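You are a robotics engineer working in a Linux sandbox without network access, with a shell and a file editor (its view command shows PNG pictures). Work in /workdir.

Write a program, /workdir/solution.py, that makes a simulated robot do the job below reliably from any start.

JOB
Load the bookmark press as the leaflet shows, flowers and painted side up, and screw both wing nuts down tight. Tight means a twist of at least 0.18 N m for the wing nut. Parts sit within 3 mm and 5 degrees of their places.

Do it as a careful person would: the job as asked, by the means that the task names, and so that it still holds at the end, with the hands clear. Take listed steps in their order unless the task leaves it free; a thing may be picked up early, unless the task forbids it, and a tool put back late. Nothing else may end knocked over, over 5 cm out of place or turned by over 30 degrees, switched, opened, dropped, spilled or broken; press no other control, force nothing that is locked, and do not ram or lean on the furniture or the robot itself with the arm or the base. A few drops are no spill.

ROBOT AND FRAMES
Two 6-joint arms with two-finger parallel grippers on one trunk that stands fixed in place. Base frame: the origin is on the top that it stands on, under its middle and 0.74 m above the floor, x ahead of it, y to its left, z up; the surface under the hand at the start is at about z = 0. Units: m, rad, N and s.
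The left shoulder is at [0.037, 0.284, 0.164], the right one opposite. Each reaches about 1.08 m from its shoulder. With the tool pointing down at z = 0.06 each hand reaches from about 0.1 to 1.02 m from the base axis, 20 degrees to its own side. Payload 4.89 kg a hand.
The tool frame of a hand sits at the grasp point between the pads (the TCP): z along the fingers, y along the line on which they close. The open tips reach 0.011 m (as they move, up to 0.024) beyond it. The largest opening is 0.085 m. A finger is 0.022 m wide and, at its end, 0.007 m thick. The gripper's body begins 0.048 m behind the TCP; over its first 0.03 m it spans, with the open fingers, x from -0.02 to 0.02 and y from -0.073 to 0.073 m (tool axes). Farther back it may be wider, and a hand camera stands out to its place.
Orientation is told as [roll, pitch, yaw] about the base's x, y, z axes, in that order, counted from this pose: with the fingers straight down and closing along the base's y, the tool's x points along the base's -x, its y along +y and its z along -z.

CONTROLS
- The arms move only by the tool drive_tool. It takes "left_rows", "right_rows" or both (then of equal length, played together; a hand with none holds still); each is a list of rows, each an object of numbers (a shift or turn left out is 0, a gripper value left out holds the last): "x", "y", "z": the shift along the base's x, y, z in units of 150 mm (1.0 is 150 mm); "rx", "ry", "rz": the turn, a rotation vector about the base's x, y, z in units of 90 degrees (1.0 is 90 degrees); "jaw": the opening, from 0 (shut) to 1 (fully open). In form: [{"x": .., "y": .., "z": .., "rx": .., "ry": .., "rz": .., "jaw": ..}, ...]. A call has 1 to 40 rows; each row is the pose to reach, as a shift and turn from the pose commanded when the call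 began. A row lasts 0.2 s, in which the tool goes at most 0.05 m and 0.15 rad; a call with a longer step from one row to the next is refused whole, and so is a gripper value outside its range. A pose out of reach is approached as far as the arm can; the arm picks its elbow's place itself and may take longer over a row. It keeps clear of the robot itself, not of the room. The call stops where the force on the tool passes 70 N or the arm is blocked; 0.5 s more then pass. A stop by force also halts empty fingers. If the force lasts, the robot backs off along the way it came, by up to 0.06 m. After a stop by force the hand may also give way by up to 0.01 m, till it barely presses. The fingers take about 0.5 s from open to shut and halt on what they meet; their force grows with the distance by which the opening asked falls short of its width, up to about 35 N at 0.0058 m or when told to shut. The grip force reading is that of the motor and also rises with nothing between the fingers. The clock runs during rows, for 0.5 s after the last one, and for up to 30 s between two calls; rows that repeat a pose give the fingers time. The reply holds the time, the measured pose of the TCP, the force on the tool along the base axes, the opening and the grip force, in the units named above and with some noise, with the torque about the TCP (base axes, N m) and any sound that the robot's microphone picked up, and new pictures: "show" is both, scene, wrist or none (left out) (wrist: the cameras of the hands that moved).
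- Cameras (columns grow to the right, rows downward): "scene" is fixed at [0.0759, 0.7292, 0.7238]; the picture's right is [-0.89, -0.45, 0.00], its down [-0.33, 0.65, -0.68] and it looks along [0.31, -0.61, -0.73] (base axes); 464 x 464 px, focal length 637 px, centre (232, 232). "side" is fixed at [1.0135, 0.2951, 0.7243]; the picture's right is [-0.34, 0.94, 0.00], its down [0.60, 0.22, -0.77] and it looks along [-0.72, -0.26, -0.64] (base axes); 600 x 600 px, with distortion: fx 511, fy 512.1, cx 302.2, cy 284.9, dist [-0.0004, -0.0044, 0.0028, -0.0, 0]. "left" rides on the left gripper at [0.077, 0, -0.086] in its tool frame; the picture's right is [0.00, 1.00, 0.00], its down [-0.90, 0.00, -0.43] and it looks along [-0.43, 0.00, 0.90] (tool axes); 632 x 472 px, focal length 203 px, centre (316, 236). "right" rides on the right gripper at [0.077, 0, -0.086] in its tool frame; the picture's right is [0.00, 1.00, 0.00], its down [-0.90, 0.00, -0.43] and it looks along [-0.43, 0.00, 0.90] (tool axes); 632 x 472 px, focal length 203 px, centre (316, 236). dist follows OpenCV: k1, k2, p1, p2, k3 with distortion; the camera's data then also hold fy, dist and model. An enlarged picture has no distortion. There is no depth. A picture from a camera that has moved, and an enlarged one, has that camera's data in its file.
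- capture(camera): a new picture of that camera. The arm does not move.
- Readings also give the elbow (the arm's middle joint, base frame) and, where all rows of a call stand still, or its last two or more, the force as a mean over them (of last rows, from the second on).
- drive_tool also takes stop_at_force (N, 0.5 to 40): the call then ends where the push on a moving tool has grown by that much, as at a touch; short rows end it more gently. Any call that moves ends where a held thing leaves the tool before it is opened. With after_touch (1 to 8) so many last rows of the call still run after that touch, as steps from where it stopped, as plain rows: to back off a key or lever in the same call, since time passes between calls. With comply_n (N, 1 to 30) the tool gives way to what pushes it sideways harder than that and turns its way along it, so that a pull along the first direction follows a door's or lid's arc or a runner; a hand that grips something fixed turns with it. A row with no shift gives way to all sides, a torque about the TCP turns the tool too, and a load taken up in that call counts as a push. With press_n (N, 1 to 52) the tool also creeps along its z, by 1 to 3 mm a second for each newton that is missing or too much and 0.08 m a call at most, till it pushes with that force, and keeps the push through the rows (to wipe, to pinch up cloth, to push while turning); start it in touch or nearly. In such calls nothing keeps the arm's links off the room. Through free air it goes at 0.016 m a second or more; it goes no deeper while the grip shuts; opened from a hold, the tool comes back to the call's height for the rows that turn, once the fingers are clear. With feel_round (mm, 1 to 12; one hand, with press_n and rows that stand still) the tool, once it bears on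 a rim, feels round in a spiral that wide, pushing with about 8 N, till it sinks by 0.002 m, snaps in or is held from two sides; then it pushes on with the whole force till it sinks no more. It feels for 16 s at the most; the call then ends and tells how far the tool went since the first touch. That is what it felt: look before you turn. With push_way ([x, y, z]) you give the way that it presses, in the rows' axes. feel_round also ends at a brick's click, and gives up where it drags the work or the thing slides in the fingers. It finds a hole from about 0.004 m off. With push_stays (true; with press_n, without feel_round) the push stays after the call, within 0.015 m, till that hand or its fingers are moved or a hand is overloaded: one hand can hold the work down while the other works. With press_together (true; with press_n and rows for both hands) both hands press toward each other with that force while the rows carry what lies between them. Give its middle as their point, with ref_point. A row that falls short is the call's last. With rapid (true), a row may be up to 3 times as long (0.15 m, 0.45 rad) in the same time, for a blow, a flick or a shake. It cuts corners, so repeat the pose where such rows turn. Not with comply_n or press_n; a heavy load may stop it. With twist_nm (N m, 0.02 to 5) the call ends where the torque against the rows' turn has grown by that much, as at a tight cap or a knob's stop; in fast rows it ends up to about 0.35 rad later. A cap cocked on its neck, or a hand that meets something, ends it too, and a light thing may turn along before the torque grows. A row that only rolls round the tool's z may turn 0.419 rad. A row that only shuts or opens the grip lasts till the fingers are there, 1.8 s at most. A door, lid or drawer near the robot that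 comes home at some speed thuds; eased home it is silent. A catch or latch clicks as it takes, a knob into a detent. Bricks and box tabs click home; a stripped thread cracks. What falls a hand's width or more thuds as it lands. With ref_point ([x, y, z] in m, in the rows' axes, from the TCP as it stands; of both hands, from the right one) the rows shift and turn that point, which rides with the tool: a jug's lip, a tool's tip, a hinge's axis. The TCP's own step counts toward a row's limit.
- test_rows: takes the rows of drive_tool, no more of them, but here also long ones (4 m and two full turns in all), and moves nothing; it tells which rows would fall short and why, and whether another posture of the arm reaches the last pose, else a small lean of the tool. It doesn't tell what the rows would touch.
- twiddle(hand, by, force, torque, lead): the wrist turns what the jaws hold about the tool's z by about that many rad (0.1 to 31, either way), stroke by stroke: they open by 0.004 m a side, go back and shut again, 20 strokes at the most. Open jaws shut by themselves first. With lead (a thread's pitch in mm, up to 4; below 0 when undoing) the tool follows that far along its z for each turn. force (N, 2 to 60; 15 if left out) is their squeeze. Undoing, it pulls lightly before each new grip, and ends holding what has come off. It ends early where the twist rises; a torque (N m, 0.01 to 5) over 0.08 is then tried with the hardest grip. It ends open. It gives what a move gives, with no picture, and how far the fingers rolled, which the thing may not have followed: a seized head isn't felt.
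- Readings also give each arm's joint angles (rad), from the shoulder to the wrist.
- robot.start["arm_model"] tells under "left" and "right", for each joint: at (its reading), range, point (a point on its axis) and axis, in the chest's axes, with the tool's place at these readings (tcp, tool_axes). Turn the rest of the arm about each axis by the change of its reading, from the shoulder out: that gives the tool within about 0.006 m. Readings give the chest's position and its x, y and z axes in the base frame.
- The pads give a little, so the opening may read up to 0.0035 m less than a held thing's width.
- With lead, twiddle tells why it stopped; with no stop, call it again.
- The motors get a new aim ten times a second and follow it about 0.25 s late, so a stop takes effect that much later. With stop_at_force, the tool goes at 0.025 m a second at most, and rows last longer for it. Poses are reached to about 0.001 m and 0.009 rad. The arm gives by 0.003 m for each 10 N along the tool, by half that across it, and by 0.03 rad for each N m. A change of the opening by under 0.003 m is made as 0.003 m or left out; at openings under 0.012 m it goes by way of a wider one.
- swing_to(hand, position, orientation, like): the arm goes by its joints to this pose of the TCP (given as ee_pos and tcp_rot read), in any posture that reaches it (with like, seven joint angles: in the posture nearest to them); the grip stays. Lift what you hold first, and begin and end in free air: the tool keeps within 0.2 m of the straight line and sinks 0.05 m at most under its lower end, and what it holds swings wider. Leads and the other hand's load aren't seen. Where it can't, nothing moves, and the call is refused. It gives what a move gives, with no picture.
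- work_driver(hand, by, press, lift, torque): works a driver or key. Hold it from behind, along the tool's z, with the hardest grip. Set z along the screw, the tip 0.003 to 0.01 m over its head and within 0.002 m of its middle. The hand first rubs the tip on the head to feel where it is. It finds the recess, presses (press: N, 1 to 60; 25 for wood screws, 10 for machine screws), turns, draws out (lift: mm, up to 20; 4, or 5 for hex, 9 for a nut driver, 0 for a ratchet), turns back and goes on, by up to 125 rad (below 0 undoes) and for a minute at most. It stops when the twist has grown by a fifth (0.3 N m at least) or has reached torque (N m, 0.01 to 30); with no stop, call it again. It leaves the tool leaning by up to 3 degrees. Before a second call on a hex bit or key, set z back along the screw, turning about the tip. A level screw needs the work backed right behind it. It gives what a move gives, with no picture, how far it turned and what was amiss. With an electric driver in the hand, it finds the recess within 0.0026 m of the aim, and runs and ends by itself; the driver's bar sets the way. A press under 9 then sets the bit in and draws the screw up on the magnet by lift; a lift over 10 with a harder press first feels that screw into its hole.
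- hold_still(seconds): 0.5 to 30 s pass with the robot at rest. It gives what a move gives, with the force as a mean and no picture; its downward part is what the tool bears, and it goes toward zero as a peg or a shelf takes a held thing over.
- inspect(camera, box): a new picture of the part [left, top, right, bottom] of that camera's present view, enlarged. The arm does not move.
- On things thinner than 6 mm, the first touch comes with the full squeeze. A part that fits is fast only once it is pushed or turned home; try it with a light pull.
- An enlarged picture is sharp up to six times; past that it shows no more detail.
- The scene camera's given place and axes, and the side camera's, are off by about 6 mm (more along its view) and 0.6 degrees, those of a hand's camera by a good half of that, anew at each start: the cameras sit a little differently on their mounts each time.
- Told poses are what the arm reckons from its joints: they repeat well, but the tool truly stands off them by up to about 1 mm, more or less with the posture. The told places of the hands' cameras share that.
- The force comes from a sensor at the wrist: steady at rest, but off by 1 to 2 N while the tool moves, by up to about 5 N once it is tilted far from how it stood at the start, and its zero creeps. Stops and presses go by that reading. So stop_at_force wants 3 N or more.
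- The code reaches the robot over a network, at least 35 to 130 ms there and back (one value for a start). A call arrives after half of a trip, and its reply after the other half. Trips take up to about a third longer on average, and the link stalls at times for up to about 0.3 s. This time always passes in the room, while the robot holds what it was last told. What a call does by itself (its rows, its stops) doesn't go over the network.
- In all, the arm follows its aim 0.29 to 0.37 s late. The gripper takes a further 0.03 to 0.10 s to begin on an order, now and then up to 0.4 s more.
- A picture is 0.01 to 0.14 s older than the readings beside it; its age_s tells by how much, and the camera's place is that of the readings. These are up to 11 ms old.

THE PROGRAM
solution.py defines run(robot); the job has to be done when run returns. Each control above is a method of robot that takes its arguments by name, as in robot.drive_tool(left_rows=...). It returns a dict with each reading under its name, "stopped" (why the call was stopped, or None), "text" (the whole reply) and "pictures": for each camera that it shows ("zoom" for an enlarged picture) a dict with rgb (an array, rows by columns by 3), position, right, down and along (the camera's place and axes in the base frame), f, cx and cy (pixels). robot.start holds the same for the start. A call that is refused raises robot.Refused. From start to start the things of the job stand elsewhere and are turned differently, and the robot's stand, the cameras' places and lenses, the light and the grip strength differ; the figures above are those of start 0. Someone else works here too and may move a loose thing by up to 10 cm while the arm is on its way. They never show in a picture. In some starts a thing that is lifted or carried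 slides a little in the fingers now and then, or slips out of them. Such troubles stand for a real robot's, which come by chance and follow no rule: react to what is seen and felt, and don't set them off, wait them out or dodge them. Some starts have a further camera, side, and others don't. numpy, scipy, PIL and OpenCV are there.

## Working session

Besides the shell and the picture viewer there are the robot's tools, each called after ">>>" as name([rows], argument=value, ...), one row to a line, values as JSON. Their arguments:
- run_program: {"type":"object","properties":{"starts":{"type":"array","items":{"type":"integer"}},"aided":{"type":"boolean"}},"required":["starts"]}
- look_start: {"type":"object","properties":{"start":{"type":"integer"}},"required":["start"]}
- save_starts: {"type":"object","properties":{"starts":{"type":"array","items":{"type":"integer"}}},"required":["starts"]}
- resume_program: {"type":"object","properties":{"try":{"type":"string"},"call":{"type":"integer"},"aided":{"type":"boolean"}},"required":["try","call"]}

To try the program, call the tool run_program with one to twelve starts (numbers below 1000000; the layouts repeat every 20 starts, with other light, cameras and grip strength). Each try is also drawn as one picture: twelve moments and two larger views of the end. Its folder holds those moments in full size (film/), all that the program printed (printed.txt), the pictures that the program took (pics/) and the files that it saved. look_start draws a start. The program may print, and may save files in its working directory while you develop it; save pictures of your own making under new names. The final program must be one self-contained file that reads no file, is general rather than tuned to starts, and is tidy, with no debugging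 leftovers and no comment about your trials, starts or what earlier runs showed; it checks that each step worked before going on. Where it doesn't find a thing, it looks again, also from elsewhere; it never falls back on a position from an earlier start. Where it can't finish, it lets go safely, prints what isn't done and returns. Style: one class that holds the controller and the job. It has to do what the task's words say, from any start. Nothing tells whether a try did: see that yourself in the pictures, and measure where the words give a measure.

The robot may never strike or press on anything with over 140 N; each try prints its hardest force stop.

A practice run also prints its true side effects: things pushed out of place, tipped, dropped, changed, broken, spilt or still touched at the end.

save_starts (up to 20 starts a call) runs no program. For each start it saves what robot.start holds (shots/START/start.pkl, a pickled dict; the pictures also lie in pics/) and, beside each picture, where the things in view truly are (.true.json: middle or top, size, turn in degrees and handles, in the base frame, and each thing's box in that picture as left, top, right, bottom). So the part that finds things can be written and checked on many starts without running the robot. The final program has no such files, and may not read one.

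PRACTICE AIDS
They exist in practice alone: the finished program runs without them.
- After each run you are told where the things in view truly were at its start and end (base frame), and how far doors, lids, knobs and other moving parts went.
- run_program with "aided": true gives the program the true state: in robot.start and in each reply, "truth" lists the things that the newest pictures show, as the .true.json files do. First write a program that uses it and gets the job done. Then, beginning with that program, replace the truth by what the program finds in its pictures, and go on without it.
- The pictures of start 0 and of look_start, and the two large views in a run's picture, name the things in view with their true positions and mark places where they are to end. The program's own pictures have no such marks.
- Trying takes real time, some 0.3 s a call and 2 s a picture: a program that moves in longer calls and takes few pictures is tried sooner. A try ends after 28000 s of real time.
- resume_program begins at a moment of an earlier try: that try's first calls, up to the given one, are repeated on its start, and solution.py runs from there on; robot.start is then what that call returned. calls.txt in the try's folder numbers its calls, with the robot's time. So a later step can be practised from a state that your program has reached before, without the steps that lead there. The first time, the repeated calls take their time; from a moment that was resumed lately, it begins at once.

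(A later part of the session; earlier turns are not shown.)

```bash
cd /workdir; sed -n 1080,1643p core.py
```

```text
            self.call("drive_tool", **{hand + "_rows": self.rows(stroke[0], stroke)}, press_n=4)
        self.last_place = place + shift / 2
        self.rise(hand, TRAVEL_Z)

    def take_sheet(self, kind, sheet):
        """Pinch a sheet and lift it. Returns the hand and the sheet's pose in the tool's frame.

        The open finger tips feel whether there is room beside the sheet; if there is none, it is drawn clear.
        """
        def pinch(depth):
            return sheet @ tool @ frame(depth * UP)

        def look_again():
            views = [self.look(hand)]
            for match in self.find_slabs(views, kind, [sheet], 0.008, STEADY)[:1]:
                return self.levelled(views, kind, *match)
            self.decoys.append(sheet[:3, 3])
            raise RuntimeError(f"the {kind} is no longer where it was")

        blocked = []
        for hand, (tool, width) in itertools.product(self.hands_for(sheet[:3, 3]), self.pinches(kind, sheet)):
            if any(abs(tool[0, 3] - along) < 0.025 for along in blocked):
                continue
            path = self.plan(self.choose(hand, sheet[:3, 3]), pinch(-0.045), pinch(0.005), opening=width + SLACK)
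            if path is None:
                continue
            self.grip(hand, width + SLACK)
            self.go(hand, path)
            sheet = look_again()
            self.settle(hand, pinch(-0.035))
            self.lower(hand, pinch(THICKNESS[kind] + 0.0026))
            if (inv(pinch(0)) @ self.pose(hand))[2, 3] > 0.002 + 0.002 * (abs(pinch(0)[2, 1]) > 0.2):
                self.move(hand, self.pose(hand) @ frame(UP * (finger_reach(width + SLACK) - finger_reach(width))))
                return hand, self.take_hold(hand, sheet, (width - 0.004, width + 0.004), [*self.free_rails, sheet])
            self.move(hand, pinch(-0.045))
            blocked.append(tool[0, 3])
        self.draw_clear(kind, sheet)
        raise RuntimeError(f"the fingers found no room beside the {kind}")

    def take_by_faces(self, kind, sheet):
        """Pinch a sheet that stands on edge, so that it can be let down onto its back. False if there is no room."""
        place, up, thickness = sheet[:3, 3], np.sign(sheet[2, 1]), THICKNESS[kind]
        opening, foot = thickness + 2 * SLACK, frame([0, -up * SHEET_WIDTH / 2, -thickness])
        rests = [rails @ level(0, 0, 0, turn) @ foot @ frame(axes=rot([up * 50 * DEG, 0, 0])) @ inv(foot)
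                 for rails in self.free_rails for turn in (0, np.pi)]
        tips = sheet @ frame([0, up * 0.016, -thickness / 2], rot([up * np.pi / 2, 0, 0]))
        for hand, turn in itertools.product(self.hands_for(place), (0, np.pi)):
            tool = tips @ level(0, 0, -finger_reach(opening), turn)
            if room(apply(tool, gripper_points(opening)), self.clutter()) < 0:
                continue
            path = self.plan(self.choose(hand, place), tool @ frame(-0.035 * UP), tool, opening=opening)
            if path:
                self.grip(hand, opening)
                self.go(hand, path)
                self.lower(hand, tool, 0.02)
                self.take_hold(hand, sheet, (0.0015, thickness + 0.003), [*rests, sheet])
                self.rise(hand, 0.18)
                return True
        return False

    def hand_over(self, giver, kind, held):
        """Pass a sheet that is held by its back to the other hand, which takes it by its face and holds it level."""
        taker, held = OTHER[giver], self.see_held_sheet(self.look(giver), kind, held)
        tips = apply(held, [np.sign(held[0, 0]) * 0.075, 0, -THICKNESS[kind] / 2])
        pinch = frame(tips, rot([0, 220 * DEG, 0])) @ frame(-finger_reach(SHEET_WIDTH) * UP)
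        self.grip(taker, 0.075)
        self.rise(giver, 0.22)
        for x, yaw in itertools.product((0.32, 0.36, 0.28), np.array([90, 105, 75]) * DEG * SIDE[giver]):
            offer = tool_at([x, self.middle, 0.22], yaw, 70 * DEG)
            take, turned = offer @ pinch, tool_at(apply(offer, tips) + 0.02 * UP, yaw, 40 * DEG)
            path = self.plan(giver, offer, offer @ frame(-0.05 * UP))
            if path and self.route(taker, [take @ frame(-0.05 * UP), take, turned]):
                break
        else:
            raise RuntimeError(f"the hands cannot meet to turn the {kind} over")
        self.go(giver, path)
        self.check_grip(giver)
        self.move(taker, take @ frame(-0.05 * UP))
        self.settle(taker, self.pose(giver) @ pinch)
        face = turned_over(kind, self.pose(giver) @ held)
        self.take_hold(taker, face, (SHEET_WIDTH - 0.004, SHEET_WIDTH + 0.004), self.free_rails)
        self.release(giver)
        self.move(giver, offer @ frame(-0.05 * UP))
        self.park(giver, tucked=True)
        self.move(self.choose(taker), turned)

    def see_held_sheet(self, view, kind, held):
        """The held sheet's pose in the tool's frame, measured anew. It is added to what blocks the view."""
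        hand, shape = view["hand"], self.shapes[kind]
        self.check_grip(hand)
        tool, freedom = self.pose(hand), (0.005, 0.002, 0.003, 0.06, 0.05, 0.01)
        sheet, support = fit([view], shape, tool @ held, freedom)
        if support < 0.55:
            slides = itertools.product(np.arange(-0.03, 0.031, 0.005), (0, 0.004, -0.004), np.arange(-16, 17, 4) * DEG)
            sheet, support = max((fit([view], shape, tool @ held @ frame([x, 0, z], rot([0, pitch, 0])), freedom)
                                  for x, z, pitch in slides), key=lambda result: result[1])
        if support < 0.45:
            raise RuntimeError(f"the {kind} is not seen in the hand")
        zooms = [self.magnify(view, apply(sheet, [end * BOLT_X, 0, 0]), 0.07) for end in (-1, 1)]
        sheet = fit([view] + zooms, shape, sheet, freedom, 0.001)[0]
        view["solids"] = view["solids"] + solids_at(shape, sheet)
        return inv(tool) @ sheet

    def slip_on(self, hand, kind, held):
        """Bring the held sheet's holes down over both bolts and let go."""
        def crosswise():
            yaw = heading(self.press) - np.copysign(np.pi / 2, heading(self.press))
            return tool_at(apply(level(*self.press[:2, 3], TRAVEL_Z, yaw), [0.03, 0, 0]), yaw)

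        def tool_for(clearance):
            return shifted(self.press, UP * (BOLT_TOP + clearance + THICKNESS[kind])) @ inv(held)

        for attempt in range(4):
            heights = (0.1,) * (attempt > 1) + (0, 0, 0.1, 0, 0.18, 0)
            (rear, front), held = self.sight_bolts(hand, crosswise, (-1, 1),
                                                   lambda view: self.see_held_sheet(view, kind, held), heights)
            if abs(norm(front - rear) - 2 * BOLT_X) > 0.003:
                continue
            self.press = level(*(rear + front)[:2] / 2, 0, np.arctan2(*(front - rear)[1::-1]))
            self.travel(hand, tool_for(0.008))
            held = self.see_held_sheet(self.look(hand), kind, held)
            self.settle(hand, tool_for(0.003))
            self.lower(hand, tool_for(-0.008), 0.011, force=4)
            self.check_grip(hand)
            if self.pose(hand)[2, 3] < tool_for(-0.0055)[2, 3]:
                tips = apply(tool_for(0), finger_corners(SHEET_WIDTH))[:, 2].min()
                self.lower(hand, tool_for(self.stack_top() + 0.0015 - min(tips, BOLT_TOP)), 0.002, force=6)
                if self.see_bolt(self.look(hand), -1) is not None:
                    self.release(hand)
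                    return
        self.recheck_press(hand)
        raise RuntimeError(f"the {kind} did not go onto the bolts")

    def seated(self, kind):
        """Whether a sheet that was left at the press lies face up on the stack, with the bolts through it."""
        def covered(x, y):
            tints = self.tints(view, apply(top, grid(x * np.linspace(0.06, 0.088, 8), (y * 0.019, y * 0.023))))
            contrast = norm(np.subtract(TINT[kind], TINT[self.stack[-1]]))
            return len(tints) > 4 and norm(np.median(tints, 0) - TINT[kind]) < 0.35 * contrast

        if self.last_place is None or norm(self.last_place[:2] - self.press[:2, 3]) > 0.05:
            return False
        hand = self.choose(self.active)
        self.travel(hand, tool_at(apply(self.press, [0.04, 0, 0.15]), heading(self.press)))
        view, top = self.look(hand), shifted(self.press, UP * (self.stack_top() + THICKNESS[kind]))
        face = self.top_side([view], kind, top)
        return (face is not None and face[2, 2] > 0 and all(covered(x, y) for x in (-1, 1) for y in (-1, 1))
                and all(self.see_bolt(view, end) is not None for end in (-1, 1)))

    def in_place(self, kind, sheet):
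        """Whether a sheet at this pose has its face up and both holes where the bolts leave the stack."""
        holes = np.abs(apply(inv(self.press) @ sheet, grid((-BOLT_X, BOLT_X), [0])))
        return sheet[2, 2] > 0 and np.abs(holes - [BOLT_X, 0, self.stack_top() + THICKNESS[kind]]).max() < 0.004

    def lay(self, kind):
        """Bring the next sheet onto the stack. One that is not held as it should be is put back on the rails first."""
        sheet = None if self.seated(kind) else self.find_sheet(kind)
        if sheet is not None and not self.in_place(kind, sheet):
            if abs(sheet[2, 1]) > 0.87 and self.take_by_faces(kind, sheet):
                raise RuntimeError(f"the {kind} has to be laid flat")
            hand, held = self.take_sheet(kind, min(sheet, turned_over(kind, sheet), key=tilt))
            if abs(held[0, 3]) > 0.03 or abs(held[2, 1]) > 0.08:
                raise RuntimeError(f"the {kind} has to be taken anew, squarely and in its middle")
            if sheet[2, 2] < 0:
                self.hand_over(hand, kind, held)
                raise RuntimeError(f"the {kind} has to be taken anew, face up")
            self.slip_on(hand, kind, held)
            if not self.seated(kind):
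                raise RuntimeError(f"the {kind} does not lie on the stack")
        self.stack.append(kind)
        self.decoys = []
        self.shapes["press"] = press_shape(self.stack_top())

    # ------------------------------------------------------------ the nuts

    def steel_spots(self, views):
        """Places of small grey things on the table and on the press, the likeliest first."""
        found = []
        for on_press in (False, True):
            middle, grey, count = np.array([0.35, self.middle, 0.01 + on_press * self.stack_top()]), 0, 1e-3
            for view in views:
                image, valid, points = top_view(view, middle, 0.6, 0.003)
                valid &= norm(points[..., :2] - view["camera"][:2, 3], axis=2) < 0.38
                tints = chroma(image) - self.wood[view["hand"]]
                likeness = np.exp(-0.5 * (norm(tints - TINT["steel"], axis=2) / 0.1) ** 2)
                grey, count = grey + valid * likeness, count + valid
            grey = (grey / count).astype(np.float32)
            spots = cv2.GaussianBlur(grey, (0, 0), 2) - 1.5 * cv2.GaussianBlur(grey, (0, 0), 8)
            peaks = (spots == cv2.dilate(spots, np.ones((13, 13)))) & (spots > 0.04)
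            for place, strength in zip(points[peaks], spots[peaks]):
                ahead, aside = apply(inv(self.leaflet), place)[:2]
                off_press = np.max(np.abs(apply(inv(self.press), place))[:2] - (0.1, 0.035))
                on_table = place[0] > 0.05 and abs(place[1] - self.middle) < 0.57 and ahead < 0.19 * (abs(aside) > 0.22)
                if on_table and (off_press < 0) == on_press:
                    found.append((strength * (1 if off_press > 0.015 else 0.3), place))
        return [place for _, place in sorted(found, key=lambda spot: -spot[0])[:16]]

    def best_nut(self, views, starts, freedom):
        return max((fit(views, self.nut, start, freedom, 0.0015) for start in starts),
                   key=lambda result: result[1], default=(None, 0))

    def examine(self, place, attitudes):
        """(pose, support) of what looks most like a nut near this place, from two enlarged pictures."""
        guesses = [frame(place, rot(UP * yaw * DEG) @ rot([slope * DEG, 0, 0]) @ rot(UP * roll * DEG))
                   for slope, roll in attitudes for yaw in range(0, 360 if slope % 180 else 180, 12)]
        views, zooms, sightings = [], [], []
        for view in self.look_twice(place):
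            views.append(view)
            zooms.append(self.magnify(view, place, 0.08))
            matches = itertools.islice(search(zooms[-1], self.nut, guesses, 0.02, 0.0007), 16)
            fits = [fit(zooms[-1:], self.nut, match, (0.005,) * 3 + (0.2,) * 3, 0.0015) for match in matches]
            sightings.append([pose for pose, _ in sorted(fits, key=lambda result: -result[1])[:4]])
        starts, eyes = [], [zoom["camera"][:3, 3] for zoom in zooms]
        for pair in itertools.product(*sightings):
            rays = np.column_stack([pose[:3, 3] - eye for pose, eye in zip(pair, eyes)])
            lengths = np.linalg.lstsq(rays * [1, -1], eyes[1] - eyes[0], rcond=None)[0]
            starts += [frame((sum(eyes) + rays @ lengths) / 2, pose[:3, :3]) for pose in pair]
        self.see_board(views, place)
        return self.best_nut(zooms, starts, (0.005,) * 3 + (0.2,) * 3)

    def find_nut(self):
        """The pose of a nut that is not yet on its way down a bolt, looked for where it was last and then all over."""
        def places():
            """Yield where to look, and what support ends the search there."""
            if self.last_place is not None:
                below = self.last_place * [1, 1, 0]
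                yield below + UP * (0.008 + lift_over(below[None], self.clutter())), 0.4
            views = [view for hand in self.hands_for([0, 0]) for view in self.survey(hand, OVERVIEW)]
            self.see_press(views[::len(OVERVIEW)])
            yield from zip(self.steel_spots(views), itertools.count(0.52, -0.02))

        best, best_support = None, 0
        for place, enough in places():
            nut, support = self.examine(place, NUT_ATTITUDES)
            if support > 0.4 and all(norm(nut[:3, 3] - self.bolt(end)) > 0.015 for end in self.nuts):
                afloat = room(apply(nut, self.nut["edges"][:, 0]), self.clutter())
                support *= self.trust(nut)
                if abs(afloat) < 0.0035 and support > best_support:
                    best, best_support = shifted(nut, -afloat * UP), support
            if best_support > enough:
                break
        if best is None:
            raise RuntimeError("no loose wing nut was found")
        self.last_place = best[:3, 3]
        return best

    @staticmethod
    def ways_to_set_down(held):
        """(cost, yaw, pitch), best first: leave the nut standing, or else lying level where it is easily had."""
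        ways = []
        for pitch, yaw in itertools.product(range(-20, 71, 3), (0, -90, 90)):
            nut = tool_at([0, 0, 0], yaw * DEG, pitch * DEG) @ held
            slope = tilt(nut) / DEG
            lying = 140 + 2 * abs(slope - 94) + 60 * abs(nut[2, 0]) - 30 * nut[1, 2] ** 2
< truncated lines 255-278 >
...eturn sorted(pinches, key=lambda pinch: pinch[0])

    def nut_clamps(self, nut):
        """(cost, tool's pose) of the grips along the bore, on a nut that lies on its boss."""
        clamps = []
        for turn in (0, np.pi) if abs(nut[2, 2]) < 0.2 and abs(nut[2, 0]) < 0.45 else ():
            tips = nut @ frame(axes=rot([np.sign(nut[2, 1]) * np.pi / 2, 0, 0]))
            tool = tips @ level(0, 0, 0.003 - finger_reach(NUT_OPENING), turn)
            lift = lift_over(apply(tool, gripper_points(NUT_OPENING)), self.clutter())
            clamps += [(0, shifted(tool, UP * max(lift, -0.004)))] * int(lift < 0.002)
        return clamps

    def nut_grabs(self, nut):
        """(cost, tool's pose) of grips on any part of a nut, the best first.

        The hand may lean away from the press, if the nut lies beside it, or else from the arm's base.
        """
        solids, body, grabs = self.clutter(), apply(nut, self.nut["edges"][:, 0]), []
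        spine = apply(self.press, np.clip(apply(inv(self.press), nut[:3, 3]), [-BOLT_X, 0, 0], [BOLT_X, 0, 1]))
        outward = nut[:3, 3] - spine if 0.03 < norm(nut[:3, 3] - spine) < 0.075 else self.from_base(nut[:3, 3])
        for yaw, lean in itertools.product(range(0, 360, 15), (0, 16, 32)):
            axes = frame(axes=rot(np.cross(UP, outward) / norm(outward) * lean * DEG)) @ tool_at([0, 0, 0], yaw * DEG)
            choices = []
            for offset in np.linspace(-0.009, 0.009, 7):
                tool = shifted(axes, nut[:3, 3] - apply(axes, [offset, 0, finger_reach(NUT_OPENING) - 0.007]))
                tool = shifted(tool, UP * max(lift_over(apply(tool, gripper_points(NUT_OPENING)), solids), -0.004))
                x, y, z = apply(inv(tool), body).T
                share = np.mean((np.abs(x) < 0.01) & (z < finger_reach(NUT_OPENING) - 0.001))
                choices.append((share * (np.abs(y).max() < NUT_OPENING / 2 - 0.0015), tool))
            share, tool = max(choices, key=lambda choice: choice[0])
            grabs += [(lean - 200 * share, tool)] * int(share > 0.2)
        return sorted(grabs, key=lambda grab: grab[0])

    def nut_grips(self, nut):
        """Lists of about equally good grips on a nut: the surest first, and what has just failed last.

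        A nut that has rolled onto one wing tends to spring out of a pinch; it is clamped and laid level first.
        """
        pinches, ranks = self.nut_pinches(nut), {}
        righting = [(cost, tool) for cost, tool in pinches if cost < 100 and abs(nut[2, 0]) < 0.17]
        for kind, grips in enumerate((righting, self.nut_clamps(nut), pinches, self.nut_grabs(nut))):
            for cost, tool in grips:
                failed = sum(gap(tool, old)[0] < 0.015 and abs(tool[:3, 1] @ old[:3, 1]) > 0.8 for old in self.misses)
                ranks.setdefault((failed, kind, (cost - grips[0][0]) // 60), []).append(tool)
        return [ranks[rank] for rank in sorted(ranks)]

    def take_nut(self, nut):
        """Grip a nut and lift it. Returns the hand and the nut's pose in the tool's frame."""
        place = nut[:3, 3]
        choices = [(hand, tool) for grips in self.nut_grips(nut) for hand in self.hands_for(place) for tool in grips]
        for hand, tool in choices:
            path = self.plan(self.choose(hand, place), shifted(tool, 0.04 * UP), tool, opening=NUT_OPENING)
            if path:
                break
        else:
            self.decoys.append(place)
            raise RuntimeError("the wing nut is out of reach")
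        self.grip(hand, NUT_OPENING)
        self.go(hand, path)
        zoom = self.magnify(self.look(hand), place, 0.05)
        starts = [nut, *itertools.islice(search(zoom, self.nut, [nut], 0.005, 0.0005), 2)]
        seen, support = self.best_nut([zoom], starts, (0.0007,) * 3 + (0.03,) * 3)
        self.misses.append(tool)
        if support < 0.36:
            self.decoys.append(place)
            raise RuntimeError("the wing nut is no longer where it was")
        tool = shifted(tool, (seen - nut)[:3, 3])
        self.settle(hand, shifted(tool, 0.016 * UP))
        touched = self.lower(hand, shifted(tool, -0.002 * UP))
        if self.pose(hand)[2, 3] > tool[2, 3] + 0.0035:
            raise RuntimeError("the fingers met something beside the wing nut")
        if touched:   # the tips move forward as they shut
            width = np.ptp(apply(inv(tool) @ seen, self.nut["edges"][:, 0])[:, 1])
            self.move(hand, self.pose(hand) @ frame(UP * (finger_reach(NUT_OPENING) - finger_reach(width))))
        held = self.take_hold(hand, seen, (0.009, NUT_SPAN + 0.004), [seen])
        self.misses = []
        with contextlib.suppress(*MISHAPS):
            held = self.see_held_nut(self.look(hand), held, 0.5)
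        return hand, held

    def ready_for_bolt(self, hand, held):
        """Whether the hand has the nut upright and by its wing tips."""
        return held[2, 2] < -np.cos(5 * DEG) and self.opening(hand) > NUT_SPAN - 0.004

    def set_down(self, hand, held):
        """Put the held nut on the hand's rest board, standing if the hand can lean far enough."""
        points = np.r_[apply(held, self.nut["edges"][:, 0]), finger_corners(self.opening(hand))]
        spots = apply(self.boards[hand], grid([-0.008], SIDE[hand] * np.array([0.084, 0.034])))
        for (_, yaw, pitch), spot in itertools.product(self.ways_to_set_down(held), spots):
            tool = tool_at([0, 0, 0], yaw, pitch)
            tool = shifted(tool, [*(spot - apply(tool, held[:3, 3]))[:2], BOARD_TOP - apply(tool, points)[:, 2].min()])
            path = self.plan(hand, shifted(tool, 0.025 * UP), tool)
            if path:
                break
        else:
            raise RuntimeError("there is no room to set the wing nut down")
        self.go(hand, path)
        self.lower(hand, shifted(tool, -0.012 * UP), 0.017)
        self.check_grip(hand)
        self.release(hand)
        self.rise(hand, TRAVEL_Z)

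    def see_held_nut(self, view, held, least_support=0.3):
        """The held nut's pose in the tool's frame, measured anew."""
        self.check_grip(view["hand"])
        tool = self.pose(view["hand"])
        zoom = self.magnify(view, apply(tool, held[:3, 3]), 0.04)
        slides = itertools.product((0, -9, 9, -18, 18), range(-20, 21, 10), [0])
        guesses = [tool @ frame(held[:3, 3], rot(np.array(slide) * DEG) @ held[:3, :3]) for slide in slides]
        starts = [tool @ held, *itertools.islice(search(zoom, self.nut, guesses, 0.008, 0.0004), 6)]
        nut, support = self.best_nut([zoom], starts, (0.003, 0.003, 0.001, 0.1, 0.05, 0.05))
        if support < least_support:
            raise RuntimeError("the wing nut is not seen in the hand")
        return inv(tool) @ nut

    def stroke_start(self, hand, end):
        """A yaw from which this hand can turn half a turn and a little more over the bolt, or None."""
        place = self.bolt(end) + 0.023 * UP
        for yaw in np.array([95, 60, 130, 25, 160, -10]) * DEG:
            sweep = [tool_at(place, yaw - turn) for turn in (0, 1.7, 3.4)]
            if self.plan(hand, tool_at([*place[:2], TRAVEL_Z], yaw), *sweep, opening=0.042):
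                return yaw
        return None

    def start_thread(self, hand, held):
        """Set the upright nut on a free bolt and give it its first half turn; let go only if the thread took it."""
        def twirl(angle):
            axis = self.pose(hand)[:3, :3] @ held[:3, 3]
            self.turn(hand, angle, 0.2, press_n=3, twist_nm=0.12, ref_point=axis.tolist())
            self.check_grip(hand)

        for end in sorted({-1, 1} - set(self.nuts), key=lambda end: -self.bolt(end)[1] * SIDE[hand]):
            yaw = self.stroke_start(hand, end)
            if yaw is not None:
                break
        else:
            raise RuntimeError("the free bolt is out of reach")
        for attempt, aside in enumerate((0, 0, 0.0007, -0.0007)):
            heights = (0.1,) * (attempt == 1) + (0, 0.1, 0, 0.18, 0)
            (top,), held = self.sight_bolts(hand, lambda: tool_at([*self.bolt(end)[:2], TRAVEL_Z + 0.01], yaw), [end],
                                            lambda view: self.see_held_nut(view, held), heights)
            if not self.ready_for_bolt(hand, held):
                return self.set_down(hand, held)
            tool = tool_at([0, 0, 0], yaw)
            tool = shifted(tool, top - apply(tool @ held, [0, 0, -NUT_HEIGHT / 2]) + aside * tool[:3, 0])
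            self.settle(hand, shifted(tool, 0.004 * UP))
            touched = self.lower(hand, shifted(tool, -0.007 * UP), 0.011)
            if not touched or self.pose(hand)[2, 3] > tool[2, 3] - 0.0015:
                continue
            twirl(-np.pi)
            if self.pose(hand)[2, 3] < tool[2, 3] - THREAD_BITE:
                self.ease_off(hand)
                self.release(hand)
                self.rise(hand, TRAVEL_Z)
                self.last_place = None
                self.nuts.append(end)
                return None
            twirl((yaw + 1 - lean_and_yaw(self.pose(hand))[1]) % (2 * np.pi) - 1)
        raise RuntimeError("the wing nut did not go onto the bolt")

    def off_bolt(self, nut, end):
        return norm((nut[:3, 3] - self.bolt(end))[:2])

    def see_nut_on_bolt(self, end):
        """The pose of the nut on this bolt. If it is gone, the bolt counts as free again."""
        for _ in range(2):
            nut, support = self.examine(self.bolt(end) + 0.003 * UP, NUT_ATTITUDES[:1])
            if support < 0.4 or self.off_bolt(nut, end) > 0.002:
                self.recheck_press(self.active)
            if support > 0.4 and self.off_bolt(nut, end) < 0.005:
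                return nut
        self.tight.discard(end)
        if self.see_bolt(self.look(self.active), end) is not None:
            self.nuts.remove(end)
        raise RuntimeError("the wing nut is not seen on its bolt")

    def grip_wings(self, hand):
        if not 0.0015 < self.grip(hand, 0) < 0.007:
            raise RuntimeError("the fingers do not hold the wings")

    def screw_down(self, hand, nut, top_yaw, seated):
        """Grip the wings by their faces, run the nut down stroke by stroke and tighten it."""
        yaw, end_yaw = top_yaw - (top_yaw - heading(nut)) % np.pi, top_yaw - np.pi - 0.2
        place = nut[:3, 3] + UP * (0.0028 + finger_reach(0.003))
        self.grip(hand, 0.042)
        self.travel(hand, tool_at(place + 0.02 * UP, yaw))
        self.settle(hand, tool_at(place + 0.012 * UP, yaw))
        if self.lower(hand, tool_at(place, yaw)):
            raise RuntimeError("the fingers met something above the wing nut")
        unloaded, free_run = self.now[hand + "_moment"][2], nut[2, 3] - NUT_HEIGHT / 2 - self.stack_top()
        self.grip_wings(hand)
        first_yaw, slack, lead = yaw, 0, THREAD_PITCH / (2 * np.pi)
        for _ in range(90):
            yaw += wrap(lean_and_yaw(self.pose(hand))[1] - yaw)
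            sunk, angle = min((first_yaw - yaw) * lead, free_run + 0.001), yaw - end_yaw - 0.05
            if angle < 0.1:
                self.ease_off(hand)
                self.grip(hand, 0.042)
                self.turn(hand, np.pi, 0.4, self.pose(hand)[2, 3] - (place[2] - sunk))
                self.grip_wings(hand)
                yaw, first_yaw = yaw + np.pi, first_yaw + np.pi
            elif not seated:
                if free_run - sunk > 0.0015:
                    seated = self.turn(hand, -angle, 0.3, angle * lead, twist_nm=0.09)
                else:
                    self.turn(hand, 0, 0.1, press_n=HOLD_DOWN)
                    seated = self.turn(hand, -angle, 0.1, press_n=HOLD_DOWN, twist_nm=0.11)
                yaw, slack = yaw - angle / 2, 0
            else:
                self.turn(hand, -0.07, 0.1, press_n=HOLD_DOWN)
                twist = self.now[hand + "_moment"][2] - unloaded
                if twist >= TWIST:
                    self.ease_off(hand)
                    self.grip(hand, 0.042)
                    self.rise(hand, TRAVEL_Z)
                    return
                slack += twist < 0.08
                seated = slack < 5
                if not seated:
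                    self.ease_off(hand)
        raise RuntimeError("the wing nut does not come tight")

    def tighten(self, end):
        """Screw the nut on this bolt tight, and see that it sits on the board."""
        nut = self.see_nut_on_bolt(end)
        for hand in self.hands_for(nut[:3, 3]):
            yaw = self.stroke_start(self.choose(hand), end)
            if yaw is not None:
                break
        else:
            raise RuntimeError("the wing nut on the bolt is out of reach")
        self.screw_down(hand, nut, yaw, end in self.tight)
        self.tight.discard(end)
        if self.see_nut_on_bolt(end)[2, 3] - NUT_HEIGHT / 2 > self.stack_top() + 0.002:
            raise RuntimeError("the wing nut has stopped above the board")
        self.tight.add(end)

    def fasten(self):
        """Bring one more nut onto a bolt, standing it up first if need be, and screw it tight."""
        for _ in range(6):
            for end in set(self.nuts) - self.tight:
                return self.tighten(end)
            nut = self.find_nut()
            perched = [end for end in (-1, 1) if self.off_bolt(nut, end) < 0.003 and tilt(nut) < 8 * DEG]
            if perched:
                self.nuts += perched
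                self.last_place = None
                continue
            hand, held = self.take_nut(nut)
            if self.ready_for_bolt(hand, held):
                self.start_thread(hand, held)
            else:
                self.set_down(hand, held)
        raise RuntimeError("the wing nut could not be stood up")

    # ------------------------------------------------------------ the job

    def run(self):
        try:
            for hand in SIDE:
                self.rise(hand, 0.34)
            self.persist(3, self.take_stock)
            for kind in ORDER:
                self.last_place = None
                if self.places[kind]:
                    self.free_rails.insert(0, self.places[kind].pop())
                    self.last_place = self.free_rails[0][:3, 3]
                self.persist(12, self.lay, kind)
            self.last_place = None
            while len(self.tight) < 2:
                self.persist(12, self.fasten)
            self.persist(3, self.tighten, self.nuts[0])
        except MISHAPS as trouble:
            print(f"Stopped: {trouble}.")
        try:
            for hand in SIDE:
                self.let_go(hand)
                self.park(hand)
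        except MISHAPS as trouble:
            print(f"The hands are not parked: {trouble}.")
        left = [f"lay the {kind}" for kind in ORDER[len(self.stack) - 1:]]
        left += ["screw a wing nut tight"] * (2 - len(self.tight))
        print("Not done: " + ", ".join(left) + "." if left else "The press is loaded and both wing nuts are tight.")


def run(robot):
    BookmarkPress(robot).run()
```

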